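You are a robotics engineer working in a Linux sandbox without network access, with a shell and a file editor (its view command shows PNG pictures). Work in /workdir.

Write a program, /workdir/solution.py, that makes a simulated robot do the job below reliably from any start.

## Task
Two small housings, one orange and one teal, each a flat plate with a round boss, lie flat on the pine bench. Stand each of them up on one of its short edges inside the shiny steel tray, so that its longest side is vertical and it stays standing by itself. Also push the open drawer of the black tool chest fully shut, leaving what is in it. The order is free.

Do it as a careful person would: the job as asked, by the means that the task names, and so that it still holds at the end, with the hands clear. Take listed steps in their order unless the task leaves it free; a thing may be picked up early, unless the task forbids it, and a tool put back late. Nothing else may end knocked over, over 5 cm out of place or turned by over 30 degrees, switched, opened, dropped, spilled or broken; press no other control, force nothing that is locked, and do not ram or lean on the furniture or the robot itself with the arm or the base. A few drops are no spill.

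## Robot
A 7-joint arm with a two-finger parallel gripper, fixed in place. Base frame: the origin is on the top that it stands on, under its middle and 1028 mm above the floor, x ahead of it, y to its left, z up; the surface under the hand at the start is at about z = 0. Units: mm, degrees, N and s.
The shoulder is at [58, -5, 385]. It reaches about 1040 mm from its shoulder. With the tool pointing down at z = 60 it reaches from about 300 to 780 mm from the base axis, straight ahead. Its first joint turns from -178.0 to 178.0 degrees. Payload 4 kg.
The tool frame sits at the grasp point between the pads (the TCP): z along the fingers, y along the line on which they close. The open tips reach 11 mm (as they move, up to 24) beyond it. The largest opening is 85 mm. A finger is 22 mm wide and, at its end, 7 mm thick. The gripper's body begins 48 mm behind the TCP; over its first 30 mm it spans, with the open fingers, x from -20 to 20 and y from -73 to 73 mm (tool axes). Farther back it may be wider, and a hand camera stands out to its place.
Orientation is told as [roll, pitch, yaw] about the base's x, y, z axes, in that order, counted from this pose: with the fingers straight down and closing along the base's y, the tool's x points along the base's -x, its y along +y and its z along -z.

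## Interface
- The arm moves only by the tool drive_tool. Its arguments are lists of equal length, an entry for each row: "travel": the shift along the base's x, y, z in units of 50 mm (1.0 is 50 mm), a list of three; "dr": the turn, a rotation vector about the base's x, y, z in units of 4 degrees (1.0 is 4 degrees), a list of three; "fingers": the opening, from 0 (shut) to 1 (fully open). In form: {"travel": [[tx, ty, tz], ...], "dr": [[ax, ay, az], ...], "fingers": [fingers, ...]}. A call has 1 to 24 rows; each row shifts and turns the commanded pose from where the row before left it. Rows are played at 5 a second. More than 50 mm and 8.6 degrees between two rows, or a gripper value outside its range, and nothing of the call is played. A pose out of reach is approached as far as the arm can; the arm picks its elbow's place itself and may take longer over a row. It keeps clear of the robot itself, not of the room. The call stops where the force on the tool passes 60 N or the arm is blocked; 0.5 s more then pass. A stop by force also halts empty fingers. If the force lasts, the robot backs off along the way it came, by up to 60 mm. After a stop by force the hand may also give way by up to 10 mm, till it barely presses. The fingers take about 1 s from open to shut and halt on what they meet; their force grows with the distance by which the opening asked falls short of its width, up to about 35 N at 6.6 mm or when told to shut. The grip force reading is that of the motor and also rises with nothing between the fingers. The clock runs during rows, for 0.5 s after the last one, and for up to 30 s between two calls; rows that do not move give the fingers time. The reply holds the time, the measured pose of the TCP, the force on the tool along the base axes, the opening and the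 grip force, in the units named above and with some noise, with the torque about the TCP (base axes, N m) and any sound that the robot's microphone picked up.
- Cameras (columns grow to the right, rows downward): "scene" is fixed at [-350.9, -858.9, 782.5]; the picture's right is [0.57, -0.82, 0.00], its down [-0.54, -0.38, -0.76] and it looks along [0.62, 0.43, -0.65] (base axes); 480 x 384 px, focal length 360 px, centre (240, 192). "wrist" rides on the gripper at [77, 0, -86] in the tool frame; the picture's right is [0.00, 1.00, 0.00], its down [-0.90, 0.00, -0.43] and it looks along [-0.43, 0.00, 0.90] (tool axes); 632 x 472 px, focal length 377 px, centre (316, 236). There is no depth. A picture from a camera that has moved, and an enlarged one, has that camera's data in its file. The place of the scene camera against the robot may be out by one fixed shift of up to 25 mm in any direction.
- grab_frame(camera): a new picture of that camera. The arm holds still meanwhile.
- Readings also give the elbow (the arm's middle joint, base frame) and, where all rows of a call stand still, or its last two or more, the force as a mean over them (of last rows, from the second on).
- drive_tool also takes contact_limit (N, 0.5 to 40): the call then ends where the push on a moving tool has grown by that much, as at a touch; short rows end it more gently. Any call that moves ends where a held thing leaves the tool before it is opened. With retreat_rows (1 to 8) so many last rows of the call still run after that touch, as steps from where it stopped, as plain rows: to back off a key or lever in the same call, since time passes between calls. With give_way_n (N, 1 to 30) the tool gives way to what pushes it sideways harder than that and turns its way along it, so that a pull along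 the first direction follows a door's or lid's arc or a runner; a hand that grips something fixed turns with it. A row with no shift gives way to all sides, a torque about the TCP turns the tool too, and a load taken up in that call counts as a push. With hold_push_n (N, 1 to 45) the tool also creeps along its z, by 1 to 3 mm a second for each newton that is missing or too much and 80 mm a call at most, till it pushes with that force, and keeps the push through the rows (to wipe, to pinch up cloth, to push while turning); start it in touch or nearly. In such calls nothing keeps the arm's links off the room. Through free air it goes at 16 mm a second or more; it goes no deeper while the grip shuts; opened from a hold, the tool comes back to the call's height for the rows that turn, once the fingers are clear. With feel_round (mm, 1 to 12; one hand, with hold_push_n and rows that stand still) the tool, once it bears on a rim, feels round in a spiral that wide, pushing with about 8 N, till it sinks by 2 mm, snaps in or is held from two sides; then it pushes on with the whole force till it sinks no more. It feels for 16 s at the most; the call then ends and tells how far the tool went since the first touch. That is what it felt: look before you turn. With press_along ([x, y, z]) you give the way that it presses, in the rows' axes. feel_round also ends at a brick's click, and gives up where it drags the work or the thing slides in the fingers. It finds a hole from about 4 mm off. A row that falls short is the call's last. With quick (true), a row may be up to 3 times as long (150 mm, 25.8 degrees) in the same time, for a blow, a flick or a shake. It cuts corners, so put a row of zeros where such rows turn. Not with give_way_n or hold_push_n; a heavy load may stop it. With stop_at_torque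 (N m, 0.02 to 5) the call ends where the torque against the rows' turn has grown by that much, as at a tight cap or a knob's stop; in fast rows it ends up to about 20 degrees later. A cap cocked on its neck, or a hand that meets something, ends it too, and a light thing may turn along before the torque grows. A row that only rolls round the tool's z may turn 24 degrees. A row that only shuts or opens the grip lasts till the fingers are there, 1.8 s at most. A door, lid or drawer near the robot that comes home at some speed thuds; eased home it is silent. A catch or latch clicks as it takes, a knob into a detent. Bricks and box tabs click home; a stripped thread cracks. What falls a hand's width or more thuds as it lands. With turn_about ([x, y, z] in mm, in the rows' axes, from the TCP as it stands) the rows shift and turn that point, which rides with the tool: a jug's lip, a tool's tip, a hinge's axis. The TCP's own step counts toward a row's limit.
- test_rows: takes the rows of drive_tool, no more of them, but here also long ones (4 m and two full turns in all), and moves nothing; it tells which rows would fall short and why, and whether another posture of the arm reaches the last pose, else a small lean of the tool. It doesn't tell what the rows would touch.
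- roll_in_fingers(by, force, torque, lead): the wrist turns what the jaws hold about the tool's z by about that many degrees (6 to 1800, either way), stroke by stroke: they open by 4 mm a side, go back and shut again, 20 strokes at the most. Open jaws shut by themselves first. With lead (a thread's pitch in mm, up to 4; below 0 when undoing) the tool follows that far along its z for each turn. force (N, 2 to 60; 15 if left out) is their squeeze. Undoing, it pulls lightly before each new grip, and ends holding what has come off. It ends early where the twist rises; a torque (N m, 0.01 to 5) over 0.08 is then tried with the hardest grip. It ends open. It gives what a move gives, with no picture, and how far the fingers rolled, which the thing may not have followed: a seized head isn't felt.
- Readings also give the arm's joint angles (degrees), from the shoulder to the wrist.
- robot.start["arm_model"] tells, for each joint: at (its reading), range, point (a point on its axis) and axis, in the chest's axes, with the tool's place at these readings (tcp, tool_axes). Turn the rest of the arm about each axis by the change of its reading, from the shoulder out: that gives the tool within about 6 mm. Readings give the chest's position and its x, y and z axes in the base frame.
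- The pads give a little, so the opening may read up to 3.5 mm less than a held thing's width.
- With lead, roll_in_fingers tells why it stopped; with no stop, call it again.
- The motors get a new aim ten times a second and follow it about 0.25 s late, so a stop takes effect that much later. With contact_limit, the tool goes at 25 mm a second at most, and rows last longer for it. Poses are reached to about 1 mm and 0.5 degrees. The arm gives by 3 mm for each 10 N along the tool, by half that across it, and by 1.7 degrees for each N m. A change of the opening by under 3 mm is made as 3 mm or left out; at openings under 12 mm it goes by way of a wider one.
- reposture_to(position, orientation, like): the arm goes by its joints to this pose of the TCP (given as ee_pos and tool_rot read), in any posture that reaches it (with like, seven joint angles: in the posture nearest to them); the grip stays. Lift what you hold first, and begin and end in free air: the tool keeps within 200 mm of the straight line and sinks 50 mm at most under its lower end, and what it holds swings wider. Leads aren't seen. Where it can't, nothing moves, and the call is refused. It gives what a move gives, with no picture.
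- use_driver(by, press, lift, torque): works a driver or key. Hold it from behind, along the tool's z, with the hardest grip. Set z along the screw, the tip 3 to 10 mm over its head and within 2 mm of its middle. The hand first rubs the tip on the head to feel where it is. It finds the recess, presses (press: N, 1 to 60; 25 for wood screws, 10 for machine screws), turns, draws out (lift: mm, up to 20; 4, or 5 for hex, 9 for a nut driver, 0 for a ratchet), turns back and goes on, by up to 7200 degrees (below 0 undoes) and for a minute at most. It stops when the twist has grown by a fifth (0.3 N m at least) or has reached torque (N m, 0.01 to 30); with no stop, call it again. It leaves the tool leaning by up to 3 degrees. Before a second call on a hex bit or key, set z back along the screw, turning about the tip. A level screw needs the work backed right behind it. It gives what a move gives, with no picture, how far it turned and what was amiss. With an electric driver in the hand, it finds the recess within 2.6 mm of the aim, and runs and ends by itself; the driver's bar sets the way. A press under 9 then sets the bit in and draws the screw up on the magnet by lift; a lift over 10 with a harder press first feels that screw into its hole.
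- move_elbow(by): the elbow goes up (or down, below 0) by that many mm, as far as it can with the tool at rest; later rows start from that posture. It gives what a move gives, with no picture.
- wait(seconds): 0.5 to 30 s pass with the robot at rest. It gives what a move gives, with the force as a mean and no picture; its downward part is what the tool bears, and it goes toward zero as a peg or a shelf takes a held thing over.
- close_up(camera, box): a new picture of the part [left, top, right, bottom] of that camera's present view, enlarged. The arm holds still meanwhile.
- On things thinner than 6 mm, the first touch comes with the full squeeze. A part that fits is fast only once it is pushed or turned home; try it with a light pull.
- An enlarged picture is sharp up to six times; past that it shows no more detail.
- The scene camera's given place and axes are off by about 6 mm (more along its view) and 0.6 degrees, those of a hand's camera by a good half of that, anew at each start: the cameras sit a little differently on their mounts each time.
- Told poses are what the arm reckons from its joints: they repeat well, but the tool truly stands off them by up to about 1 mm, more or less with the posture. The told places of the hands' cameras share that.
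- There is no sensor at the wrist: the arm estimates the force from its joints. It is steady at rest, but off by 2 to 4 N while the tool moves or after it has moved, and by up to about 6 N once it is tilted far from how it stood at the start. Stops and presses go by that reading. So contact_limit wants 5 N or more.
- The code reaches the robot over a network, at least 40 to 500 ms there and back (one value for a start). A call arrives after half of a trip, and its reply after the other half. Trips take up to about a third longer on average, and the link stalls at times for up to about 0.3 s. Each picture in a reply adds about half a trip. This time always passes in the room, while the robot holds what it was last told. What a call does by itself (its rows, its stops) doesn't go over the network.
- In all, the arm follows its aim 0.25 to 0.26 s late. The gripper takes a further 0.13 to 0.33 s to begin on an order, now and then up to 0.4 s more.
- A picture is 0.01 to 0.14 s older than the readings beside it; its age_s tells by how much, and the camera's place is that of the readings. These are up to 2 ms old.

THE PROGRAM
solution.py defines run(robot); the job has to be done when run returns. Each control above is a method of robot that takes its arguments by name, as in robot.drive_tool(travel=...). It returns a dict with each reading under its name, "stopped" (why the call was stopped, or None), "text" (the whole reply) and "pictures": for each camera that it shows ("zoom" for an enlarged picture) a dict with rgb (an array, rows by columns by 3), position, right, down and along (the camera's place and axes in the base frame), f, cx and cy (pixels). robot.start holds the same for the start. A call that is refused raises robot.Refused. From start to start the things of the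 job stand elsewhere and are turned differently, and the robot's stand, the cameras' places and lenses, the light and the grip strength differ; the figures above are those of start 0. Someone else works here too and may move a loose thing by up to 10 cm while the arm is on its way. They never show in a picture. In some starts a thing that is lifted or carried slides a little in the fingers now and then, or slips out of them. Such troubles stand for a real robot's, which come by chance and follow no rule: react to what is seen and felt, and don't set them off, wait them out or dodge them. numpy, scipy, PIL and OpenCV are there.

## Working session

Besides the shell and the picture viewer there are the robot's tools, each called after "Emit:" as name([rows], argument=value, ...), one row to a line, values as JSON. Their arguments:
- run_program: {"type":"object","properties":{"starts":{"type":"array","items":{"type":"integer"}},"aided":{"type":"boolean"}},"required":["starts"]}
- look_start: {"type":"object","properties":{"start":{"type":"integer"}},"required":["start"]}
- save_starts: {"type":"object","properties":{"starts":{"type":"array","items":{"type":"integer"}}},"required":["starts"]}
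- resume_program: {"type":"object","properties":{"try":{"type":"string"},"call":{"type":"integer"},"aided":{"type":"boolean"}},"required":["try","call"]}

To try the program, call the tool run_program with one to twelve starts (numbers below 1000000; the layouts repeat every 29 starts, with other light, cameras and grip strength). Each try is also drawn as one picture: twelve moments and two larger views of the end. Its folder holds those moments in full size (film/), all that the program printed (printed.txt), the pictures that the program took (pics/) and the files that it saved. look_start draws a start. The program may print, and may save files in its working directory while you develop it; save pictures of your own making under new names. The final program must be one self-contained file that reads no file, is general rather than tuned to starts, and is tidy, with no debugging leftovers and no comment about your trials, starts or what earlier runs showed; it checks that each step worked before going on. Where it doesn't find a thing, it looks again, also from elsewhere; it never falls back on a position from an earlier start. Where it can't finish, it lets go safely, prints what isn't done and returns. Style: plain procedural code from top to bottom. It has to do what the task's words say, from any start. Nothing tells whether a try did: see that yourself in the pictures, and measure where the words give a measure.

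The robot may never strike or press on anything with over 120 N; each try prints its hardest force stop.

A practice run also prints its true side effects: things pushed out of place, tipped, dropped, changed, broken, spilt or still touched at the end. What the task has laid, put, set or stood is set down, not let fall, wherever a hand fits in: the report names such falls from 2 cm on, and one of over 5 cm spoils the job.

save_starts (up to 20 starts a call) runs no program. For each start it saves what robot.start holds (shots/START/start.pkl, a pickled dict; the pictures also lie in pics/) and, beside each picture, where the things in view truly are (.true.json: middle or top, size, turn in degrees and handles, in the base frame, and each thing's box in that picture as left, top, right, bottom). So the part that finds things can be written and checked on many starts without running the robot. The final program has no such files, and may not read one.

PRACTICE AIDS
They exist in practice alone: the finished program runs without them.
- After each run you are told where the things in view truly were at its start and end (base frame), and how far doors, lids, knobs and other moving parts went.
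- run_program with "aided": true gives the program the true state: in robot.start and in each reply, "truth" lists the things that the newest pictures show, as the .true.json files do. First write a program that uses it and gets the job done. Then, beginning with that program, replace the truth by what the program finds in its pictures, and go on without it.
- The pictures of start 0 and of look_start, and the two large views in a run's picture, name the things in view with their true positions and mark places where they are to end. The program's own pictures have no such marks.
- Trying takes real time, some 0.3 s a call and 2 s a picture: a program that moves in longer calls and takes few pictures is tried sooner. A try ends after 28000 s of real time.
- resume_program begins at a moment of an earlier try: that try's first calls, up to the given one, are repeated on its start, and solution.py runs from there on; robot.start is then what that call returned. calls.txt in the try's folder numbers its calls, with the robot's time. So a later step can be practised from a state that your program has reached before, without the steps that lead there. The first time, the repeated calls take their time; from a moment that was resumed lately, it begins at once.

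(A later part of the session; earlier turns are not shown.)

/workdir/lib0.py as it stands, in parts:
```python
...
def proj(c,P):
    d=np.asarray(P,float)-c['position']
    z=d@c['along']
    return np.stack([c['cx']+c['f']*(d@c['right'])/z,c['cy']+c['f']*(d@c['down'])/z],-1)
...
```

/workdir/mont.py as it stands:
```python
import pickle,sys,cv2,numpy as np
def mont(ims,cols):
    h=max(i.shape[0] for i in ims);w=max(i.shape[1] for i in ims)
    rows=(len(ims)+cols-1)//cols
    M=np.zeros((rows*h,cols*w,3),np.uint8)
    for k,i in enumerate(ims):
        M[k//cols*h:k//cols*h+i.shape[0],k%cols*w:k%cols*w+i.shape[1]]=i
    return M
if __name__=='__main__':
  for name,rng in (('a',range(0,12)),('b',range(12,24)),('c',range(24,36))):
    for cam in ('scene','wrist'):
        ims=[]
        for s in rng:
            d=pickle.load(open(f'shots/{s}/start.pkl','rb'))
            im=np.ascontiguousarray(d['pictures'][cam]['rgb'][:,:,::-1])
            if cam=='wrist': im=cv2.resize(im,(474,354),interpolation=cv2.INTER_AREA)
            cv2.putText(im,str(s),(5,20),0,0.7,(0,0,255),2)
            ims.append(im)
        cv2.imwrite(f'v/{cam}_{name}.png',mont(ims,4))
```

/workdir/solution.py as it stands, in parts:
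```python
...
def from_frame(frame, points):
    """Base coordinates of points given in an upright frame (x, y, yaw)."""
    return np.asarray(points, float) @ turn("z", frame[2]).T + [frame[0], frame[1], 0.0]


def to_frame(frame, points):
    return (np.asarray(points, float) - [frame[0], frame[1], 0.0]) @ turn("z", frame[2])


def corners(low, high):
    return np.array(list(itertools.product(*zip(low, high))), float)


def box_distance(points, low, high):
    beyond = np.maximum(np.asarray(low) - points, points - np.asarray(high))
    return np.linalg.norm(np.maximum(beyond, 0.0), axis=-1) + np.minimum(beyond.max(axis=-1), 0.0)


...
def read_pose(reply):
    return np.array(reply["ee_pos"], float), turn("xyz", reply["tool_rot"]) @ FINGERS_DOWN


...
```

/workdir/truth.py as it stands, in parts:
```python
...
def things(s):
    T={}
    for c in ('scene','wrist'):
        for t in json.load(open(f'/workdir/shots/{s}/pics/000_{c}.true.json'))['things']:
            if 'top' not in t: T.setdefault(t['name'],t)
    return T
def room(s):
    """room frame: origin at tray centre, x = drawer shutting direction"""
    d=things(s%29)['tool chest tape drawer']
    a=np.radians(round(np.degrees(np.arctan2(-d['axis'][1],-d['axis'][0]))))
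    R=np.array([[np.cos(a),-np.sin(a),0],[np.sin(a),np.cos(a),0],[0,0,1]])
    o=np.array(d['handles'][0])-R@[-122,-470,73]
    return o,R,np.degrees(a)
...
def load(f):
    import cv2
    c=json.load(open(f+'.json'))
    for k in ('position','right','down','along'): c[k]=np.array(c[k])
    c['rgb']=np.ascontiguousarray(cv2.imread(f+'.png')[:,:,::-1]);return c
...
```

Emit:
run_program(starts=[58,60,65,75,80,82,83,63,72,31])

```text
start 58: the program ran to its end; ended at 17 s after 12 calls; force stops 0; side effects: none; picture: runs/008_start58/film.png
truly, at the start (base frame, mm): orange printed housing middle [455.0, -132.0, 10.0], turned 174.0 degrees; screw tray top [270.0, -410.0, 4.0], turned 180.0 degrees; teal printed housing middle [82.0, -259.0, 10.0], turned 90.0 degrees; tool chest tape drawer middle [283.0, -880.0, 38.0], slid to 120.0 (shut 0.0, open 242.0); blue tape roll middle [569.0, -178.0, 390.0], turned -93.0 degrees; rubber mallet middle [610.0, -191.0, 626.0], turned 179.0 degrees; tape measure middle [450.0, -250.0, 33.0], turned -150.0 degrees; screw tray middle [270.0, -410.0, 20.0], turned 180.0 degrees
truly, at the end (base frame, mm): orange printed housing middle [455.0, -132.0, 10.0], turned 174.0 degrees; screw tray top [270.0, -410.0, 4.0], turned 180.0 degrees; teal printed housing middle [82.0, -259.0, 10.0], turned 90.0 degrees; tool chest tape drawer middle [283.0, -880.0, 38.0], slid to 120.0 (shut 0.0, open 242.0)
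truly, parts that move: tool chest tape drawer slides from 0 (shut) to 242 (open) mm: 120 at the start, 120 to 120 on the way, 120 at the end
fail -72 t: 6.0
ee_pos: [300.8, -341.7, 479.2]
tool_rot: [-15.7, 1.6, 51.8]
ft_force: [2.0, -0.3, -0.4]
moment: [0.09, 0.19, -0.18]
width: 85.1
gripper_force: 0.0
joint angles: [-40.3, 2.7, 18.6, 92.5, -5.2, 69.7, -68.0]
elbow: [73.1, -19.1, 805.0]
chest position: [0.0, 0.1, 384.9]
chest axes: [[1.0, 0.0, 0.0], [0.0, 1.0, 0.0], [0.0, 0.0, 1.0]]
fail -36 t: 6.0
ee_pos: [300.8, -341.7, 479.2]
tool_rot: [-15.7, 1.6, 51.8]
ft_force: [2.0, -0.3, -0.4]
moment: [0.09, 0.19, -0.18]
width: 85.1
gripper_force: 0.0
joint angles: [-40.3, 2.7, 18.6, 92.5, -5.2, 69.7, -68.0]
elbow: [73.1, -19.1, 805.0]
chest position: [0.0, 0.1, 384.9]
chest axes: [[1.0, 0.0, 0.0], [0.0, 1.0, 0.0], [0.0, 0.0, 1.0]]

start 60: the program ran to its end; ended at 18 s after 12 calls; force stops 0; side effects: none; picture: runs/008_start60/film.png
truly, at the start (base frame, mm): screw tray top [410.0, 42.0, 4.0], turned -135.0 degrees; teal printed housing middle [529.0, 144.0, 10.0], turned -171.0 degrees; tool chest tape drawer middle [752.0, -280.0, 38.0], slid to 120.0 (shut 0.0, open 242.0); blue tape roll middle [457.0, 418.0, 390.0], turned -48.0 degrees; screw tray middle [410.0, 42.0, 20.0], turned -135.0 degrees; red tape roll middle [531.0, -120.0, 30.0], turned -43.0 degrees; rubber mallet middle [495.0, 438.0, 626.0], turned -136.0 degrees; tape measure middle [424.0, 283.0, 33.0], turned -105.0 degrees; forty grit flap disc middle [645.0, -67.0, 26.0], turned -44.0 degrees; teal tape roll middle [399.0, 475.0, 390.0], turned -43.0 degrees; orange tape roll middle [582.0, -180.0, 30.0], turned -46.0 degrees; spanner middle [441.0, 492.0, 491.0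], turned -147.0 degrees
truly, at the end (base frame, mm): orange printed housing middle [78.0, 260.0, 10.0], turned 140.0 degrees; screw tray top [410.0, 42.0, 4.0], turned -135.0 degrees; teal printed housing middle [529.0, 144.0, 10.0], turned -171.0 degrees; tool chest tape drawer middle [752.0, -280.0, 38.0], slid to 120.0 (shut 0.0, open 242.0); blue tape roll middle [457.0, 418.0, 390.0], turned -48.0 degrees; rubber mallet middle [495.0, 438.0, 626.0], turned -136.0 degrees
truly, parts that move: tool chest tape drawer slides from 0 (shut) to 242 (open) mm: 120 at the start, 120 to 120 on the way, 120 at the end
fail -36 t: 16.9
ee_pos: [399.6, -0.5, 469.9]
tool_rot: [-0.2, 32.0, 180.0]
ft_force: [0.0, 1.4, -2.3]
moment: [-0.26, -0.18, -0.03]
width: 85.3
gripper_force: 0.1
joint angles: [-0.3, -18.6, 0.4, 118.0, -0.6, 48.6, 1.1]
elbow: [-75.0, -5.2, 784.1]
chest position: [-0.0, 0.1, 384.7]
chest axes: [[1.0, 0.0, 0.0], [0.0, 1.0, 0.0], [0.0, 0.0, 1.0]]
fail -72 t: 16.9
ee_pos: [399.6, -0.5, 469.9]
tool_rot: [-0.2, 32.0, 180.0]
ft_force: [0.0, 1.4, -2.3]
moment: [-0.26, -0.18, -0.03]
width: 85.3
gripper_force: 0.1
joint angles: [-0.3, -18.6, 0.4, 118.0, -0.6, 48.6, 1.1]
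elbow: [-75.0, -5.2, 784.1]
chest position: [-0.0, 0.1, 384.7]
chest axes: [[1.0, 0.0, 0.0], [0.0, 1.0, 0.0], [0.0, 0.0, 1.0]]

start 65: the program ran to its end; ended at 16 s after 12 calls; force stops 0; side effects: none; picture: runs/008_start65/film.png
truly, at the start (base frame, mm): orange printed housing middle [292.0, 568.0, 10.0], turned -46.0 degrees; screw tray top [360.0, 320.0, 4.0], turned -90.0 degrees; teal printed housing middle [68.0, 267.0, 10.0], turned -101.0 degrees; tool chest tape drawer middle [830.0, 333.0, 38.0], slid to 120.0 (shut 0.0, open 242.0); tape measure middle [200.0, 500.0, 33.0], turned -60.0 degrees; screw tray middle [360.0, 320.0, 20.0], turned -90.0 degrees
truly, at the end (base frame, mm): orange printed housing middle [292.0, 568.0, 10.0], turned -46.0 degrees; screw tray top [360.0, 320.0, 4.0], turned -90.0 degrees; teal printed housing middle [68.0, 267.0, 10.0], turned -101.0 degrees; tool chest tape drawer middle [830.0, 333.0, 38.0], slid to 120.0 (shut 0.0, open 242.0)
truly, parts that move: tool chest tape drawer slides from 0 (shut) to 242 (open) mm: 120 at the start, 120 to 120 on the way, 120 at the end
fail -72 t: 16.0
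ee_pos: [334.7, -199.4, 469.6]
tool_rot: [-0.1, 31.8, 144.3]
ft_force: [1.2, -0.3, 0.3]
moment: [0.03, 0.03, 0.28]
width: 85.1
gripper_force: 0.0
joint angles: [-34.9, -18.5, 1.2, 117.9, 0.1, 48.9, 0.4]
elbow: [-53.2, 72.1, 784.0]
chest position: [0.0, 0.0, 384.8]
chest axes: [[1.0, 0.0, 0.0], [0.0, 1.0, 0.0], [0.0, 0.0, 1.0]]

start 75: the program ran to its end; ended at 17 s after 13 calls; force stops 0; side effects: none; picture: runs/008_start75/film.png
truly, at the start (base frame, mm): orange printed housing middle [305.0, -208.0, 10.0], turned -162.0 degrees; screw tray top [320.0, -460.0, 4.0], turned 180.0 degrees; teal printed housing middle [118.0, -236.0, 10.0], turned 5.0 degrees; tool chest tape drawer middle [333.0, -930.0, 38.0], slid to 120.0 (shut 0.0, open 242.0); screw tray middle [320.0, -460.0, 20.0], turned 180.0 degrees; red tape roll middle [291.0, -660.0, 30.0], turned -88.0 degrees; orange tape roll middle [284.0, -739.0, 30.0], turned -91.0 degrees
truly, at the end (base frame, mm): orange printed housing middle [305.0, -208.0, 10.0], turned -162.0 degrees; screw tray top [320.0, -460.0, 4.0], turned 180.0 degrees; teal printed housing middle [118.0, -236.0, 10.0], turned 5.0 degrees; tool chest tape drawer middle [333.0, -930.0, 38.0], slid to 120.0 (shut 0.0, open 242.0)
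truly, parts that move: tool chest tape drawer slides from 0 (shut) to 242 (open) mm: 120 at the start, 120 to 120 on the way, 120 at the end
fail -72 t: 4.8
ee_pos: [156.2, -403.0, 480.1]
tool_rot: [-13.5, 8.9, 52.0]
ft_force: [-0.3, -1.5, 0.8]
moment: [0.12, 0.1, 0.14]
width: 85.2
gripper_force: 0.1
joint angles: [-74.2, 2.0, 4.3, 93.1, -2.4, 68.9, -47.9]
elbow: [59.0, -15.9, 805.1]
chest position: [0.0, -0.1, 384.9]
chest axes: [[1.0, 0.0, 0.0], [0.0, 1.0, 0.0], [0.0, 0.0, 1.0]]
fail -36 t: 4.8
ee_pos: [156.2, -403.0, 480.1]
tool_rot: [-13.5, 8.9, 52.0]
ft_force: [-0.3, -1.5, 0.8]
moment: [0.12, 0.1, 0.14]
width: 85.2
gripper_force: 0.1
joint angles: [-74.2, 2.0, 4.3, 93.1, -2.4, 68.9, -47.9]
elbow: [59.0, -15.9, 805.1]
chest position: [0.0, -0.1, 384.9]
chest axes: [[1.0, 0.0, 0.0], [0.0, 1.0, 0.0], [0.0, 0.0, 1.0]]

start 80: the program ran to its end; ended at 17 s after 12 calls; force stops 0; side effects: none; picture: runs/008_start80/film.png
truly, at the start (base frame, mm): orange printed housing middle [95.0, 275.0, 10.0], turned -54.0 degrees; screw tray top [460.0, 320.0, 4.0], turned -90.0 degrees; teal printed housing middle [341.0, 373.0, 10.0], turned 19.0 degrees; tool chest tape drawer middle [930.0, 333.0, 38.0], slid to 120.0 (shut 0.0, open 242.0); screw tray middle [460.0, 320.0, 20.0], turned -90.0 degrees; tape measure middle [300.0, 500.0, 33.0], turned -60.0 degrees; red tape roll middle [660.0, 291.0, 30.0], turned 2.0 degrees; blue tape roll middle [228.0, 619.0, 390.0], turned -3.0 degrees; forty grit flap disc middle [703.0, 409.0, 26.0], turned 1.0 degrees; orange tape roll middle [739.0, 284.0, 30.0], turned -1.0 degrees; teal tape roll middle [147.0, 618.0, 390.0], turned 2.0 degrees
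truly, at the end (base frame, mm): orange printed housing middle [95.0, 275.0, 10.0], turned -54.0 degrees; screw tray top [460.0, 320.0, 4.0], turned -90.0 degrees; teal printed housing middle [341.0, 373.0, 10.0], turned 19.0 degrees; tool chest tape drawer middle [930.0, 333.0, 38.0], slid to 120.0 (shut 0.0, open 242.0)
truly, parts that move: tool chest tape drawer slides from 0 (shut) to 242 (open) mm: 120 at the start, 120 to 120 on the way, 120 at the end
fail -36 t: 15.8
ee_pos: [400.1, -0.5, 470.1]
tool_rot: [-0.4, 32.0, -180.0]
ft_force: [0.7, 1.9, -0.2]
moment: [-0.19, 0.02, -0.32]
width: 85.1
gripper_force: 0.1
joint angles: [-0.1, -18.6, 0.7, 117.9, -0.8, 48.7, 1.4]
elbow: [-74.0, -5.2, 784.1]
chest position: [-0.1, 0.0, 384.9]
chest axes: [[1.0, 0.0, 0.0], [0.0, 1.0, 0.0], [0.0, 0.0, 1.0]]
fail -72 t: 15.8
ee_pos: [400.1, -0.5, 470.1]
tool_rot: [-0.4, 32.0, -180.0]
ft_force: [0.7, 1.9, -0.2]
moment: [-0.19, 0.02, -0.32]
width: 85.1
gripper_force: 0.1
joint angles: [-0.1, -18.6, 0.7, 117.9, -0.8, 48.7, 1.4]
elbow: [-74.0, -5.2, 784.1]
chest position: [-0.1, 0.0, 384.9]
chest axes: [[1.0, 0.0, 0.0], [0.0, 1.0, 0.0], [0.0, 0.0, 1.0]]

start 82: the program ran to its end; ended at 18 s after 13 calls; force stops 0; side effects: none; picture: runs/008_start82/film.png
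truly, at the start (base frame, mm): orange printed housing middle [245.0, -163.0, 10.0], turned -91.0 degrees; screw tray top [320.0, -360.0, 4.0], turned 180.0 degrees; teal printed housing middle [184.0, -260.0, 10.0], turned 90.0 degrees; tool chest tape drawer middle [333.0, -830.0, 38.0], slid to 120.0 (shut 0.0, open 242.0); red tape roll middle [291.0, -560.0, 30.0], turned -88.0 degrees; orange tape roll middle [284.0, -639.0, 30.0], turned -91.0 degrees
truly, at the end (base frame, mm): orange printed housing middle [245.0, -163.0, 10.0], turned -91.0 degrees; screw tray top [320.0, -360.0, 4.0], turned 180.0 degrees; teal printed housing middle [184.0, -260.0, 10.0], turned 90.0 degrees; tool chest tape drawer middle [333.0, -830.0, 38.0], slid to 120.0 (shut 0.0, open 242.0)
truly, parts that move: tool chest tape drawer slides from 0 (shut) to 242 (open) mm: 120 at the start, 120 to 120 on the way, 120 at the end
fail -72 t: 4.7
ee_pos: [107.6, -401.6, 477.5]
tool_rot: [-11.4, 11.1, 52.5]
ft_force: [0.5, -0.2, -1.7]
moment: [-0.17, -0.04, 0.1]
width: 85.2
gripper_force: 0.1
joint angles: [-81.5, 0.9, 2.5, 94.7, -0.9, 68.6, -42.1]
elbow: [56.0, -7.1, 806.1]
chest position: [0.1, -0.1, 384.8]
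chest axes: [[1.0, 0.0, 0.0], [0.0, 1.0, 0.0], [0.0, 0.0, 1.0]]
fail -36 t: 4.7
ee_pos: [107.6, -401.6, 477.5]
tool_rot: [-11.4, 11.1, 52.5]
ft_force: [0.5, -0.2, -1.7]
moment: [-0.17, -0.04, 0.1]
width: 85.2
gripper_force: 0.1
joint angles: [-81.5, 0.9, 2.5, 94.7, -0.9, 68.6, -42.1]
elbow: [56.0, -7.1, 806.1]
chest position: [0.1, -0.1, 384.8]
chest axes: [[1.0, 0.0, 0.0], [0.0, 1.0, 0.0], [0.0, 0.0, 1.0]]

start 83: the program ran to its end; ended at 16 s after 13 calls; force stops 0; side effects: none; picture: runs/008_start83/film.png
truly, at the start (base frame, mm): orange printed housing middle [389.0, 445.0, 10.0], turned -130.0 degrees; screw tray top [445.0, 7.0, 4.0], turned -135.0 degrees; teal printed housing middle [310.0, 304.0, 10.0], turned -179.0 degrees; tool chest tape drawer middle [787.0, -316.0, 38.0], slid to 120.0 (shut 0.0, open 242.0); orange tape roll middle [617.0, -216.0, 30.0], turned -46.0 degrees; red tape roll middle [567.0, -155.0, 30.0], turned -43.0 degrees; yellow tape roll middle [673.0, -267.0, 30.0], turned -46.0 degrees; thirteen millimeter hex socket middle [799.0, -242.0, 263.0], turned -44.0 degrees
truly, at the end (base frame, mm): orange printed housing middle [389.0, 445.0, 10.0], turned -130.0 degrees; screw tray top [445.0, 7.0, 4.0], turned -135.0 degrees; teal printed housing middle [310.0, 304.0, 10.0], turned -179.0 degrees; tool chest tape drawer middle [787.0, -316.0, 38.0], slid to 120.0 (shut 0.0, open 242.0); green tape roll middle [379.0, 496.0, 390.0], turned -49.0 degrees; yellow tape roll middle [322.0, 551.0, 390.0], turned -45.0 degrees; teal tape roll middle [435.0, 440.0, 390.0], turned -43.0 degrees; blue tape roll middle [492.0, 383.0, 390.0], turned -48.0 degrees
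truly, parts that move: tool chest tape drawer slides from 0 (shut) to 242 (open) mm: 120 at the start, 120 to 120 on the way, 120 at the end
fail -72 t: 5.8
ee_pos: [264.2, -376.5, 485.5]
tool_rot: [-14.9, 5.9, 52.7]
ft_force: [-0.1, -0.4, 0.3]
moment: [-0.07, -0.15, -0.07]
width: 85.2
gripper_force: 0.1
joint angles: [-60.2, 3.9, 2.5, 90.0, -1.4, 70.1, -63.5]
elbow: [70.1, -27.8, 805.0]
chest position: [0.0, 0.0, 384.9]
chest axes: [[1.0, 0.0, 0.0], [0.0, 1.0, 0.0], [0.0, 0.0, 1.0]]
fail -36 t: 5.8
ee_pos: [264.2, -376.5, 485.5]
tool_rot: [-14.9, 5.9, 52.7]
ft_force: [-0.1, -0.4, 0.3]
moment: [-0.07, -0.15, -0.07]
width: 85.2
gripper_force: 0.1
joint angles: [-60.2, 3.9, 2.5, 90.0, -1.4, 70.1, -63.5]
elbow: [70.1, -27.8, 805.0]
chest position: [0.0, 0.0, 384.9]
chest axes: [[1.0, 0.0, 0.0], [0.0, 1.0, 0.0], [0.0, 0.0, 1.0]]

start 63: the program ran to its end; ended at 17 s after 12 calls; force stops 0; side effects: none; picture: runs/008_start63/film.png
truly, at the start (base frame, mm): orange printed housing middle [388.0, -28.0, 10.0], turned -123.0 degrees; screw tray top [516.0, -64.0, 4.0], turned -135.0 degrees; teal printed housing middle [436.0, 152.0, 10.0], turned 28.0 degrees; tool chest tape drawer middle [858.0, -386.0, 38.0], slid to 120.0 (shut 0.0, open 242.0); red tape roll middle [637.0, -225.0, 30.0], turned -43.0 degrees; orange tape roll middle [688.0, -286.0, 30.0], turned -46.0 degrees; eight millimeter wrench middle [761.0, -75.0, 199.0], turned -44.0 degrees; screw tray middle [516.0, -64.0, 20.0], turned -135.0 degrees
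truly, at the end (base frame, mm): orange printed housing middle [388.0, -28.0, 10.0], turned -123.0 degrees; screw tray top [516.0, -64.0, 4.0], turned -135.0 degrees; teal printed housing middle [436.0, 152.0, 10.0], turned 28.0 degrees; tool chest tape drawer middle [858.0, -386.0, 38.0], slid to 120.0 (shut 0.0, open 242.0)
truly, parts that move: tool chest tape drawer slides from 0 (shut) to 242 (open) mm: 120 at the start, 120 to 120 on the way, 120 at the end
fail -72 t: 5.7
ee_pos: [293.1, -345.4, 480.1]
tool_rot: [-15.7, 2.7, 52.4]
ft_force: [0.1, 1.3, 2.9]
moment: [0.1, 0.17, -0.15]
width: 85.1
gripper_force: 0.0
joint angles: [-47.8, 2.4, 11.3, 92.6, -4.0, 69.4, -67.3]
elbow: [69.1, -17.7, 805.0]
chest position: [-0.0, 0.0, 384.8]
chest axes: [[1.0, 0.0, 0.0], [0.0, 1.0, 0.0], [0.0, 0.0, 1.0]]
fail -36 t: 5.7
ee_pos: [293.1, -345.4, 480.1]
tool_rot: [-15.7, 2.7, 52.4]
ft_force: [0.1, 1.3, 2.9]
moment: [0.1, 0.17, -0.15]
width: 85.1
gripper_force: 0.0
joint angles: [-47.8, 2.4, 11.3, 92.6, -4.0, 69.4, -67.3]
elbow: [69.1, -17.7, 805.0]
chest position: [-0.0, 0.0, 384.8]
chest axes: [[1.0, 0.0, 0.0], [0.0, 1.0, 0.0], [0.0, 0.0, 1.0]]

start 72: the program ran to its end; ended at 16 s after 12 calls; force stops 0; side effects: none; picture: runs/008_start72/film.png
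truly, at the start (base frame, mm): orange printed housing middle [310.0, 168.0, 10.0], turned -154.0 degrees; screw tray top [481.0, -99.0, 4.0], turned -135.0 degrees; teal printed housing middle [399.0, -192.0, 10.0], turned -48.0 degrees; tool chest tape drawer middle [823.0, -422.0, 38.0], slid to 120.0 (shut 0.0, open 242.0); rubber mallet middle [566.0, 297.0, 626.0], turned -136.0 degrees; tape measure middle [495.0, 142.0, 33.0], turned -105.0 degrees; screw tray middle [481.0, -99.0, 20.0], turned -135.0 degrees; pliers middle [283.0, 294.0, 8.0], turned -125.0 degrees
truly, at the end (base frame, mm): orange printed housing middle [310.0, 168.0, 10.0], turned -154.0 degrees; screw tray top [481.0, -99.0, 4.0], turned -135.0 degrees; teal printed housing middle [399.0, -192.0, 10.0], turned -48.0 degrees; tool chest tape drawer middle [823.0, -422.0, 38.0], slid to 120.0 (shut 0.0, open 242.0); blue tape roll middle [528.0, 277.0, 390.0], turned -48.0 degrees; rubber mallet middle [566.0, 297.0, 626.0], turned -136.0 degrees
truly, parts that move: tool chest tape drawer slides from 0 (shut) to 242 (open) mm: 120 at the start, 120 to 120 on the way, 120 at the end
fail -36 t: 15.9
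ee_pos: [400.1, 0.2, 469.5]
tool_rot: [-0.1, 32.1, 180.0]
ft_force: [0.7, 0.5, -0.8]
moment: [-0.32, 0.17, 0.01]
width: 85.1
gripper_force: 0.0
joint angles: [0.0, -18.7, 0.3, 118.2, -0.2, 48.4, 0.4]
elbow: [-75.0, -5.1, 783.1]
chest position: [-0.0, -0.1, 384.8]
chest axes: [[1.0, 0.0, 0.0], [0.0, 1.0, 0.0], [0.0, 0.0, 1.0]]
fail -72 t: 15.9
ee_pos: [400.1, 0.2, 469.5]
tool_rot: [-0.1, 32.1, 180.0]
ft_force: [0.7, 0.5, -0.8]
moment: [-0.32, 0.17, 0.01]
width: 85.1
gripper_force: 0.0
joint angles: [0.0, -18.7, 0.3, 118.2, -0.2, 48.4, 0.4]
elbow: [-75.0, -5.1, 783.1]
chest position: [-0.0, -0.1, 384.8]
chest axes: [[1.0, 0.0, 0.0], [0.0, 1.0, 0.0], [0.0, 0.0, 1.0]]

start 31: the program ran to its end; ended at 17 s after 13 calls; force stops 0; side effects: none; picture: runs/008_start31/film.png
truly, at the start (base frame, mm): orange printed housing middle [78.0, 260.0, 10.0], turned 140.0 degrees; screw tray top [410.0, 43.0, 4.0], turned -135.0 degrees; teal printed housing middle [529.0, 144.0, 10.0], turned -171.0 degrees; tool chest tape drawer middle [752.0, -280.0, 38.0], slid to 120.0 (shut 0.0, open 242.0); red tape roll middle [531.0, -119.0, 30.0], turned -43.0 degrees; screw tray middle [410.0, 43.0, 20.0], turned -135.0 degrees; orange tape roll middle [582.0, -180.0, 30.0], turned -46.0 degrees; forty grit flap disc middle [645.0, -66.0, 26.0], turned -44.0 degrees; yellow tape roll middle [638.0, -231.0, 30.0], turned -46.0 degrees; tool chest socket drawer middle [841.0, -191.0, 254.0], slid to 0.0 (shut 0.0, open 242.0); tool chest lid middle [877.0, -155.0, 362.0], turned to -0.0 degrees (shut 0.0, open 80.0); tool chest wrench drawer middle [841.0, -191.0, 204.0], slid to 0.0 (shut 0.0, open 242.0)
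truly, at the end (base frame, mm): orange printed housing middle [78.0, 260.0, 10.0], turned 140.0 degrees; screw tray top [410.0, 43.0, 4.0], turned -135.0 degrees; teal printed housing middle [529.0, 144.0, 10.0], turned -171.0 degrees; tool chest tape drawer middle [752.0, -280.0, 38.0], slid to 120.0 (shut 0.0, open 242.0); green tape roll middle [344.0, 532.0, 390.0], turned -49.0 degrees; teal tape roll middle [399.0, 475.0, 390.0], turned -43.0 degrees; yellow tape roll middle [287.0, 586.0, 390.0], turned -45.0 degrees; blue tape roll middle [457.0, 418.0, 390.0], turned -48.0 degrees; spanner middle [441.0, 492.0, 491.0], turned -147.0 degrees; orange tape roll middle [234.0, 642.0, 390.0], turned -50.0 degrees; rubber mallet middle [495.0, 438.0, 626.0], turned -136.0 degrees; spanner middle [280.0, 655.0, 491.0], turned -149.0 degrees
truly, parts that move: tool chest tape drawer slides from 0 (shut) to 242 (open) mm: 120 at the start, 120 to 120 on the way, 120 at the end; tool chest socket drawer slides from 0 (shut) to 242 (open) mm: 0 at the start, 0 to 0 on the way, 0 at the end; tool chest lid turns from 0 (shut) to 80 (open) degrees: -0 at the start, -0 to -0 on the way, -0 at the end; tool chest wrench drawer slides from 0 (shut) to 242 (open) mm: 0 at the start, 0 to 0 on the way, 0 at the end
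fail -72 t: 8.0
ee_pos: [276.0, -291.9, 451.8]
tool_rot: [-18.6, 5.0, 68.8]
ft_force: [-0.3, -0.2, -1.0]
moment: [0.12, -0.14, 0.03]
width: 85.2
gripper_force: 0.1
joint angles: [-34.0, -6.8, 23.3, 107.1, -5.0, 61.4, -51.1]
elbow: [17.9, 21.0, 803.0]
chest position: [-0.0, 0.1, 385.0]
chest axes: [[1.0, 0.0, 0.0], [0.0, 1.0, 0.0], [0.0, 0.0, 1.0]]
fail -36 t: 8.0
ee_pos: [276.0, -291.9, 451.8]
tool_rot: [-18.6, 5.0, 68.8]
ft_force: [-0.3, -0.2, -1.0]
moment: [0.12, -0.14, 0.03]
width: 85.2
gripper_force: 0.1
joint angles: [-34.0, -6.8, 23.3, 107.1, -5.0, 61.4, -51.1]
elbow: [17.9, 21.0, 803.0]
chest position: [-0.0, 0.1, 385.0]
chest axes: [[1.0, 0.0, 0.0], [0.0, 1.0, 0.0], [0.0, 0.0, 1.0]]
```

```bash
cd /workdir; cat >> truth.py <<'E'
import glob,os,re
def runpics(d,kind='wrist'):
    return [load(f[:-4]) for f in sorted(glob.glob(f'{d}/pics/*_{kind}.png'))]
def startof(d): return int(re.search(r'start(\d+)',d).group(1))
E
cat > t1.py <<'E'
from truth import *
import cv2
from lib0 import proj
# colour statistics of true bench points and of the housings' tops
for d in sorted(glob.glob('runs/006*')+glob.glob('runs/008*')):
    s=startof(d);o,R,a=room(s);T=things(s%29)
    X,Y=np.meshgrid(np.arange(-300,340,7.),np.arange(-100,380,7.));P=np.c_[X.ravel(),Y.ravel(),0*X.ravel()]
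    keep=(np.hypot(P[:,0],P[:,1])>140)&(np.hypot(P[:,0]-180,P[:,1]-160)>100);P=P[keep]@R.T+o
    for n in('orange','teal'): P=P[np.linalg.norm(P-T[n+' printed housing']['centre'],axis=1)>55]
    P=P[np.linalg.norm(P,axis=1)>270]
    out=[];hs={'orange':[],'teal':[]}
    for c in runpics(d)[1:]:
        hsv=cv2.cvtColor(cv2.GaussianBlur(c['rgb'],(0,0),1).astype(np.float32)/255,cv2.COLOR_RGB2HSV)
        uv=proj(c,P);k=(uv[:,0]>0)&(uv[:,0]<631)&(uv[:,1]>0)&(uv[:,1]<285)
        if k.sum()>500:
            v=hsv[uv[k,1].astype(int),uv[k,0].astype(int)];q=np.percentile(v,[1,50,99],axis=0)
            out.append('H%d/%d/%d S%.2f/%.2f/%.2f V%.2f/%.2f'%(*q[:,0],*q[:,1],*q[:2,2]))
        for n in hs:
            u,v=proj(c,np.array(T[n+' printed housing']['centre'])+[12,8,4]).astype(int)
            if 0<u<631 and 0<v<471 and (v<285 or 200<u<430): hs[n].append('%d,%.2f,%.2f'%tuple(hsv[v,u]))
    print(s,out[:2],sorted(set(hs['orange']))[:3],sorted(set(hs['teal']))[:3])
E
python3 t1.py
```

```text
0 ['H42/47/59 S0.10/0.19/0.30 V0.85/0.99', 'H0/59/240 S0.00/0.10/0.29 V0.94/1.00'] ['27,0.66,0.99'] ['185,0.76,0.82']
25 ['H35/37/39 S0.19/0.23/0.33 V0.85/0.94', 'H35/38/52 S0.13/0.23/0.36 V0.75/0.99'] ['24,0.80,0.89', '28,0.93,0.83'] ['184,0.81,0.67', '189,0.47,0.83']
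31 ['H37/43/59 S0.11/0.23/0.37 V0.83/1.00', 'H36/39/41 S0.19/0.24/0.33 V0.85/0.94'] ['24,0.73,0.93'] ['186,0.30,0.98', '186,0.62,0.87']
7 ['H39/41/44 S0.19/0.27/0.39 V0.70/0.90', 'H39/41/43 S0.20/0.27/0.34 V0.88/0.97'] ['19,0.54,0.94', '26,0.82,0.94'] ['182,0.80,0.56']
31 ['H49/59/63 S0.01/0.12/0.27 V0.99/1.00', 'H37/47/57 S0.11/0.20/0.34 V0.96/1.00'] ['23,0.65,0.91'] ['179,0.30,1.00', '181,0.27,0.90', '185,0.65,0.73']
58 ['H41/45/53 S0.13/0.21/0.33 V0.74/0.86', 'H41/45/52 S0.13/0.22/0.34 V0.75/0.89'] ['21,0.56,0.90', '29,0.89,0.82', '29,0.90,0.82'] ['185,0.70,0.80', '185,0.71,0.79']
60 ['H33/35/37 S0.20/0.26/0.35 V0.82/0.95', 'H33/35/37 S0.18/0.26/0.38 V0.76/0.91'] ['26,0.41,0.82'] ['190,0.40,0.89', '190,0.42,0.87', '190,0.42,0.92']
63 ['H36/39/42 S0.17/0.22/0.29 V0.90/0.94', 'H38/48/56 S0.13/0.18/0.26 V0.99/1.00'] ['17,0.41,0.97'] ['186,0.70,0.78', '189,0.43,0.85']
65 ['H36/39/49 S0.11/0.20/0.32 V0.79/0.97', 'H38/56/63 S0.04/0.14/0.30 V0.95/1.00'] ['17,0.48,0.99', '25,0.63,1.00'] ['187,0.74,0.79']
72 ['H46/51/58 S0.14/0.19/0.29 V0.80/0.87', 'H45/52/62 S0.13/0.20/0.31 V0.75/0.87'] ['22,0.58,0.87'] ['187,0.52,0.84', '187,0.53,0.75', '187,0.53,0.84']
75 ['H37/39/41 S0.20/0.26/0.35 V0.77/0.87', 'H37/39/41 S0.20/0.26/0.35 V0.79/0.89'] ['25,0.81,0.87', '26,0.81,0.85'] ['183,0.80,0.60', '183,0.81,0.58']
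80 ['H38/41/50 S0.22/0.31/0.42 V0.87/0.99', 'H39/46/58 S0.19/0.29/0.43 V0.88/1.00'] ['29,0.51,0.86'] ['174,0.30,0.92', '178,0.41,0.92']
82 ['H34/39/44 S0.19/0.25/0.35 V0.83/1.00', 'H34/37/40 S0.20/0.26/0.35 V0.79/0.95'] ['19,0.57,0.93', '24,0.75,0.91', '24,0.75,0.97'] ['184,0.59,0.76', '184,0.59,0.78']
83 ['H40/47/59 S0.04/0.15/0.27 V0.89/1.00', 'H0/59/179 S0.00/0.04/0.24 V0.96/1.00'] ['26,0.77,1.00', '30,0.82,0.99'] ['188,0.76,0.96', '189,0.53,1.00']
```

```bash
cd /workdir; cat > src/p1_head.py <<'E'
"""Shut the chest's drawer and stand both housings on a short edge in the tray.

A housing is gripped across its width with the hand leaning one way and is set down with the hand
leaning the other way, which turns it upright. Units are mm, degrees and N, in the base frame.
"""
import itertools

import cv2
import numpy as np
from scipy import ndimage, optimize
from scipy.sparse import csgraph
from scipy.spatial.transform import Rotation

# The robot.
FINGERS_DOWN = np.diag([-1.0, 1.0, -1.0])
FULL_OPENING = 85.0
PAD_HALF = 11.0
CAMERA_IN_TOOL = np.array([77.0, 0.0, -86.0])
CAMERA_LEAN = 25.5
JOINT_MARGIN = 8.0
STAND_BOXES = [((-100, -160, 0), (130, 205, 103)),
               ((-90, 122, 0), (-20, 188, 1000))]

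# A housing, about the middle of its plate: x along its length, z toward the boss.
PLATE_HALF = np.array([25.0, 20.0, 7.0])
PLATE_ROUNDING = 2.0
BOSS_RADIUS = 11.0
BOSS_TOP = 13.0
COLOURS = ("orange", "teal")

# The tray, about the middle of its foot: x along its length.
TRAY_HALF = np.array([85.0, 65.0])
TRAY_ROUNDING = 20.0
TRAY_RIM = 40.0
TRAY_FLOOR = 4.0

# The chest, about the middle of its front's foot: x into the chest, which backs on to the wall.
CHEST_HALF_WIDTH = 324.0
CHEST_DEPTH = 318.0
CHEST_HEIGHT = 375.0
DRAWER_HALF_WIDTH = 308.0
DRAWER_TRAVEL = 242.0
PANEL_X, PANEL_FOOT, PANEL_TOP = -9.0, 16.0, 88.0
HANDLE_X, HANDLE_Z, HANDLE_RADIUS = -36.0, 73.5, 8.5
UPPER_HANDLES_Z = (123.5, 173.5, 223.5)
WALL_X, SHELF_X, SHELF_Z = 352.0, 222.0, 360.0
BENCH_EDGE_X = -430.0

# The ground plan of the loose things on the bench.
PLAN_CELL = 4.0
PLAN_AXIS = np.arange(-900.0, 900.1, PLAN_CELL)
PLAN_LEVELS = np.arange(5.0, 80.0, 10.0)

arm = {}
world = {"chest": None, "drawer": 0.0, "tray": None, "housings": {}, "held": None,
         "heights": None, "clutter": None}
E
cat > src/p3_vision.py <<'E'


# ---------------------------------------------------------------- the hand's shape

def tip_reach(opening):
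    """How far the finger tips stand out beyond the TCP."""
    return np.sqrt(57.0**2 - (opening / 2.0 - 5.5) ** 2) - 33.0


def finger_boxes(opening):
    """Pad, finger, knuckle and outer link on the tool's +y side."""
    tip, side = tip_reach(opening), opening / 2.0
    return [((-PAD_HALF, side, tip - 38), (PAD_HALF, side + 7, tip)),
            ((-9, side + 7, tip - 38), (9, side + 13, tip - 7)),
            ((-15, side, tip - 58), (15, side + 31, tip - 39)),
            ((-19, 10, -92), (19, 61 + opening / 7.0, tip - 58))]


# ---------------------------------------------------------------- pictures

def project(view, points):
    """Pixel places of points, and their depths."""
    offset = np.asarray(points, float) - view["position"]
    depth = offset @ view["along"]
    across = np.stack([offset @ view["right"], offset @ view["down"]], axis=-1)
    centre = [view["cx"] - 0.5, view["cy"] - 0.5]
    return centre + view["f"] * across / np.maximum(depth, 5.0)[..., None], depth


def cast(view, pixel, height):
    """The point at this height that a pixel shows."""
    ray = (view["along"] + (pixel[0] + 0.5 - view["cx"]) / view["f"] * view["right"]
           + (pixel[1] + 0.5 - view["cy"]) / view["f"] * view["down"])
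    return view["position"] + ray * (height - view["position"][2]) / min(ray[2], -1e-3)


def sample(view, layer, points):
    """Values of a picture's layer at points; 0 outside the picture."""
    pixels, depth = project(view, points)
    values = ndimage.map_coordinates(view[layer], [pixels[..., 1], pixels[..., 0]], order=1)
    return np.where(depth > 20.0, values, 0.0)


def ramp(values, low, high):
    return np.clip((values - low) / (high - low), 0.0, 1.0)


def analyse(picture, hand=None):
    """Add layers to a picture: what is open to view, bright, bench, orange or teal."""
    view = dict(picture)
    red, green, blue = cv2.split(cv2.GaussianBlur(view["rgb"].astype(np.float32), (0, 0), 0.8))
    value = np.maximum(np.maximum(red, green), np.maximum(blue, 1.0))
    hidden = np.zeros(value.shape, np.uint8)
    if hand is not None:
        tcp, tool, opening = hand
        for (low, high), side in itertools.product(finger_boxes(opening), (1, -1)):
            pixels = project(view, tcp + corners(low, high) * [1, side, 1] @ tool.T)[0]
            cv2.fillConvexPoly(hidden, cv2.convexHull(pixels.astype(np.int32)), 1)
        hidden = cv2.dilate(hidden, np.ones((15, 15), np.uint8))
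    view["open"] = 1.0 - hidden.astype(np.float32)

    warmth = ((red + green) / 2.0 - blue) / value
    redness = (red - green) / value
    woody = (warmth > 0.1) & (np.abs(redness - 0.08) < 0.12) & (value > 90.0)
    level = np.median(value[woody]) if woody.any() else 200.0
    least_warmth = 0.09 - 0.06 * ramp(value, 245.0, 254.0)
    wood = (ramp(warmth - least_warmth, -0.03, 0.03) * ramp(value / level, 0.35, 0.55)
            * ramp(-redness, -0.3, -0.22) * ramp(redness, -0.14, -0.08))
    glare = ramp(np.minimum(np.minimum(red, green), blue), 235.0, 248.0)
    view["wood"] = (wood - (1.0 - wood) * (1.0 - glare)) * view["open"]
    view["bright"] = ramp(value / level, 0.15, 0.85)
    view["orange"] = (redness > 0.21) & (green - blue > 0.07 * value) & (warmth > 0.22) & (value > 50)
    view["teal"] = (redness < -0.15) & (np.abs(green - blue) < -0.6 * (red - green)) & (value > 40)
    return view


def look(robot):
    picture = robot.grab_frame(camera="wrist")["pictures"]["wrist"]
    return analyse(picture, (*read_pose(arm["reply"]), arm["reply"]["width"]))


def ground_grid(axis, height):
    x, y = np.meshgrid(axis, axis, indexing="ij")
    return np.stack([x, y, np.full_like(x, height)], axis=-1)


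def wood_plan(views, axis, height):
    """Seen from above at this height: 1 where the views show bench, -1 where something else."""
    grid = ground_grid(axis, height)
    shown = np.array([sample(view, "wood", grid) for view in views])
    plan = shown.sum(axis=0) / np.maximum(np.abs(shown).sum(axis=0), 1.0)
    plan[box_distance(grid, *STAND_BOXES[0]) < 40.0] = 0.0
    return plan.astype(np.float32)


def match_plan(plan, axis, pattern, radius, yaws):
    """Best score and frame for a pattern, a function of x and y that gives the plan's values."""
    cell = axis[1] - axis[0]
    count = int(radius / cell)
    patch = ground_grid(np.arange(-count, count + 1) * cell, 0.0)
    best = (-np.inf, None)
    for yaw in yaws:
        local = to_frame((0.0, 0.0, yaw), patch)
        kernel = pattern(local[..., 0], local[..., 1]).astype(np.float32)
        scores = cv2.filter2D(plan, -1, kernel / np.abs(kernel).sum(), borderType=cv2.BORDER_CONSTANT)
        row, column = np.unravel_index(scores.argmax(), scores.shape)
        if scores[row, column] > best[0]:
            best = (scores[row, column], np.array([axis[row], axis[column], yaw]))
    return best


def climb(score, guess, steps, rounds):
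    """Maximise a score by trying each neighbour on a grid that gets finer."""
    best = np.array(guess, float)
    moves = np.array(list(itertools.product((0, -1, 1), repeat=len(best)))) * steps
    for level in range(rounds):
        for _ in range(4):
            trials = best + moves / 2**level
            choice = int(np.argmax([score(trial) for trial in trials]))
            best = trials[choice]
            if choice == 0:
                break
    return best


# ---------------------------------------------------------------- the tray

def rim_distance(x, y):
    """Signed distance from the tray's outline, in its own frame."""
    beyond_x = np.abs(x) - TRAY_HALF[0] + TRAY_ROUNDING
    beyond_y = np.abs(y) - TRAY_HALF[1] + TRAY_ROUNDING
    return (np.hypot(np.maximum(beyond_x, 0.0), np.maximum(beyond_y, 0.0))
            + np.minimum(np.maximum(beyond_x, beyond_y), 0.0) - TRAY_ROUNDING)


def rim_points(outward):
    bearing = np.radians(np.arange(2.0, 360.0, 4.0))
    way = np.stack([np.cos(bearing), np.sin(bearing)], axis=1)
    points = way * 80.0
    for _ in range(8):
        points -= way * (rim_distance(*points.T) - outward)[:, None]
    return np.column_stack([points, np.full(len(points), TRAY_RIM)])


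def fit_tray(views, guess):
    """The tray's frame near a guess, and how clearly its rim parts steel from bench there."""
    def contrast(frame, outer, inner):
        outer, inner = from_frame(frame, outer), from_frame(frame, inner)
        return sum((sample(view, "wood", outer) - sample(view, "wood", inner)).sum() for view in views)

    frame = guess
    for gap, step in ((9.0, 4.0), (2.5, 2.0)):
        rings = rim_points(gap), rim_points(-gap - 1.0)
        frame = climb(lambda trial: contrast(trial, *rings), frame, [step, step, step * 0.7], 3)
    seen = sum(sample(view, "open", from_frame(frame, rim_points(0.0))).sum() for view in views)
    return frame, contrast(frame, rim_points(5.0), rim_points(-5.0)) / max(2.0 * seen, 60.0)


def find_tray(views):
    """The tray's frame, or None."""
    def pattern(x, y):
        distance = rim_distance(x, y)
        return ((distance > 2) & (distance < 20)) * 1.0 - (distance < -2) * np.where(distance > -20, 1.0, 0.3)

    axis = PLAN_AXIS[::2]
    plan = wood_plan(views, axis, TRAY_RIM)
    plan[furniture_distance(ground_grid(axis, 20.0)) < 0.0] = 0.0
    guess = match_plan(plan, axis, pattern, 130.0, np.arange(0.0, 180.0, 6.0))[1]
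    frame, contrast = fit_tray(views, guess)
    return frame if contrast > 0.35 else None


# ---------------------------------------------------------------- the chest

def chest_pattern(drawer):
    """The bench round the foot of the chest and of its drawer, up to the wall."""
    def pattern(x, y):
        body = np.maximum(-x, np.abs(y) - CHEST_HALF_WIDTH)
        tongue = np.maximum(PANEL_X - drawer - x, np.abs(y) - DRAWER_HALF_WIDTH)
        outside = np.minimum(np.minimum(body, tongue), WALL_X - x)
        near = (np.abs(y) < CHEST_HALF_WIDTH + 200.0) & (x < WALL_X + 60.0)
        return near * np.sign(outside) * np.where(np.abs(outside) < 60.0, 1.0, 0.25 * (outside < 200.0))
    return pattern


def find_chest(views):
    """The chest's rough frame and how far its drawer is out, or None."""
    axis = np.arange(-1400.0, 1400.1, 12.0)
    plan = wood_plan(views, axis, 5.0)
    yaw = match_plan(plan, axis, chest_pattern(DRAWER_TRAVEL / 2), 680.0, np.arange(0.0, 360.0, 4.0))[1][2]
    trials = [(*match_plan(plan, axis, chest_pattern(drawer), 680.0, yaw + np.arange(-4.0, 4.1, 1.0)), drawer)
              for drawer in np.arange(0.0, DRAWER_TRAVEL, 20.0)]
    score, frame, drawer = max(trials, key=lambda trial: trial[0])
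    return (frame, drawer) if score > 0.3 else None


def furniture_distance(points):
    """Distance from the chest with its drawer and handles, the wall and the shelf on the wall."""
    if world["chest"] is None:
        return np.full(points.shape[:-1], np.inf)
    local = to_frame(world["chest"], points)
    front = HANDLE_X - HANDLE_RADIUS
    far = 3000.0
    boxes = [((0, -CHEST_HALF_WIDTH, -far), (far, CHEST_HALF_WIDTH, CHEST_HEIGHT)),
             ((front, -DRAWER_HALF_WIDTH, 110), (0, DRAWER_HALF_WIDTH, CHEST_HEIGHT - 30)),
             ((front - world["drawer"], -DRAWER_HALF_WIDTH, -far), (0, DRAWER_HALF_WIDTH, PANEL_TOP)),
             ((WALL_X, -far, -far), (far, far, far)),
             ((SHELF_X, -far, SHELF_Z), (far, far, far))]
    return np.min([box_distance(local, low, high) for low, high in boxes], axis=0)
E
cat > build.sh <<'E'
cat src/p*.py > dev.py
grep -v '#DBG' dev.py > solution.py
E
sh build.sh
cat > t2.py <<'E'
from truth import *
import dev as S, cv2, time
from mont import mont
def hand_of(c,w=85):
    Rc=np.array([c['right'],c['down'],c['along']]).T
    Rt=np.array([[0,1,0],[-.9027,0,-.4303],[-.4303,0,.9027]]).T
    R=Rc@Rt.T
    return c['position']-R@[77,0,-86.5],R,w
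def views_of(d):
    return [S.analyse(c,hand_of(c)) for c in runpics(d)]
def true_chest(s):
    o,R,a=room(s);return np.r_[(o+R@[33,-470,0])[:2],a]
def err(f,t,mod=360):
    d=S.to_frame(t,[f[0],f[1],0]);return np.round([d[0],d[1],(f[2]-t[2]+mod/2)%mod-mod/2],1)
if __name__=='__main__':
  ims=[]
  for d in sorted(glob.glob('runs/006*')+glob.glob('runs/008*')):
    s=startof(d);V=views_of(d);sc=S.analyse(runpics(d,'scene')[0]);o,R,a=room(s)
    t=time.time();S.world['chest']=None
    c=S.find_chest(V+[sc]);t1=time.time()-t
    if c is None: print(s,'no chest');continue
    S.world['chest'],S.world['drawer']=c
    t=time.time();tr=S.find_tray(V)
    print(s,err(c[0],true_chest(s)),c[1],tr is not None and (err(tr,np.r_[o[:2],a],180),round(S.fit_tray(V,tr)[1],2)),round(t1,1),round(time.time()-t,1))
    ims.append(cv2.cvtColor((S.wood_plan(V+[sc],S.PLAN_AXIS,5.)[::-1,::-1]*127+128).astype(np.uint8),cv2.COLOR_GRAY2BGR)[:300])
  cv2.imwrite('v/a.png',mont(ims[:12],4))
E
python3 t2.py
```

```text
0 [-11.   8.   0.] 100.0 (array([ 0. ,  0. , -0.7]), np.float32(0.95)) 0.6 0.3
25 [-25.6  -0.7   0. ] 140.0 (array([ 6. , -3.3,  0.9]), np.float32(0.6)) 0.6 0.3
31 [-16.4   8.5   0. ] 100.0 (array([2.1, 6.9, 0.2]), np.float32(0.67)) 0.6 0.3
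7 [-13.  10.   0.] 120.0 (array([ 0.5, -1. ,  0.7]), np.float32(0.91)) 0.6 0.3
31 [-16.4  -8.5   0. ] 100.0 (array([ 0.7, -6.5, -0.2]), np.float32(0.54)) 0.6 0.3
58 [-11.  -4.   0.] 120.0 (array([-3. ,  2.5, -0.3]), np.float32(0.96)) 0.5 0.3
60 [ -7.9 -17.    0. ] 120.0 (array([-2.5,  5.9, -0.2]), np.float32(0.81)) 0.5 0.3
63 [-24.9  -2.8  -1. ] 100.0 (array([ 0.7,  4.8, -0.2]), np.float32(0.74)) 0.6 0.3
65 [-13.  -2.   0.] 140.0 (array([ 0. , -5.5,  0.3]), np.float32(0.71)) 0.6 0.3
72 [-9.3 -2.8  0. ] 140.0 (array([ 0.3,  0.9, -0.2]), np.float32(0.93)) 0.6 0.3
75 [-13.  10.   0.] 120.0 (array([ 4. , -3. , -0.3]), np.float32(0.92)) 0.6 0.3
80 [ 47. 218.  -7.] 160.0 (array([-550.5,  130. ,  -71.4]), np.float32(0.45)) 0.6 0.4
82 [-13.   6.   0.] 140.0 (array([-2. ,  4.5,  0.3]), np.float32(0.88)) 0.6 0.3
83 [-118.9  -26.2    0. ] 0.0 (array([ 4.2, -3.7, -0.6]), np.float32(0.64)) 0.6 0.3
```

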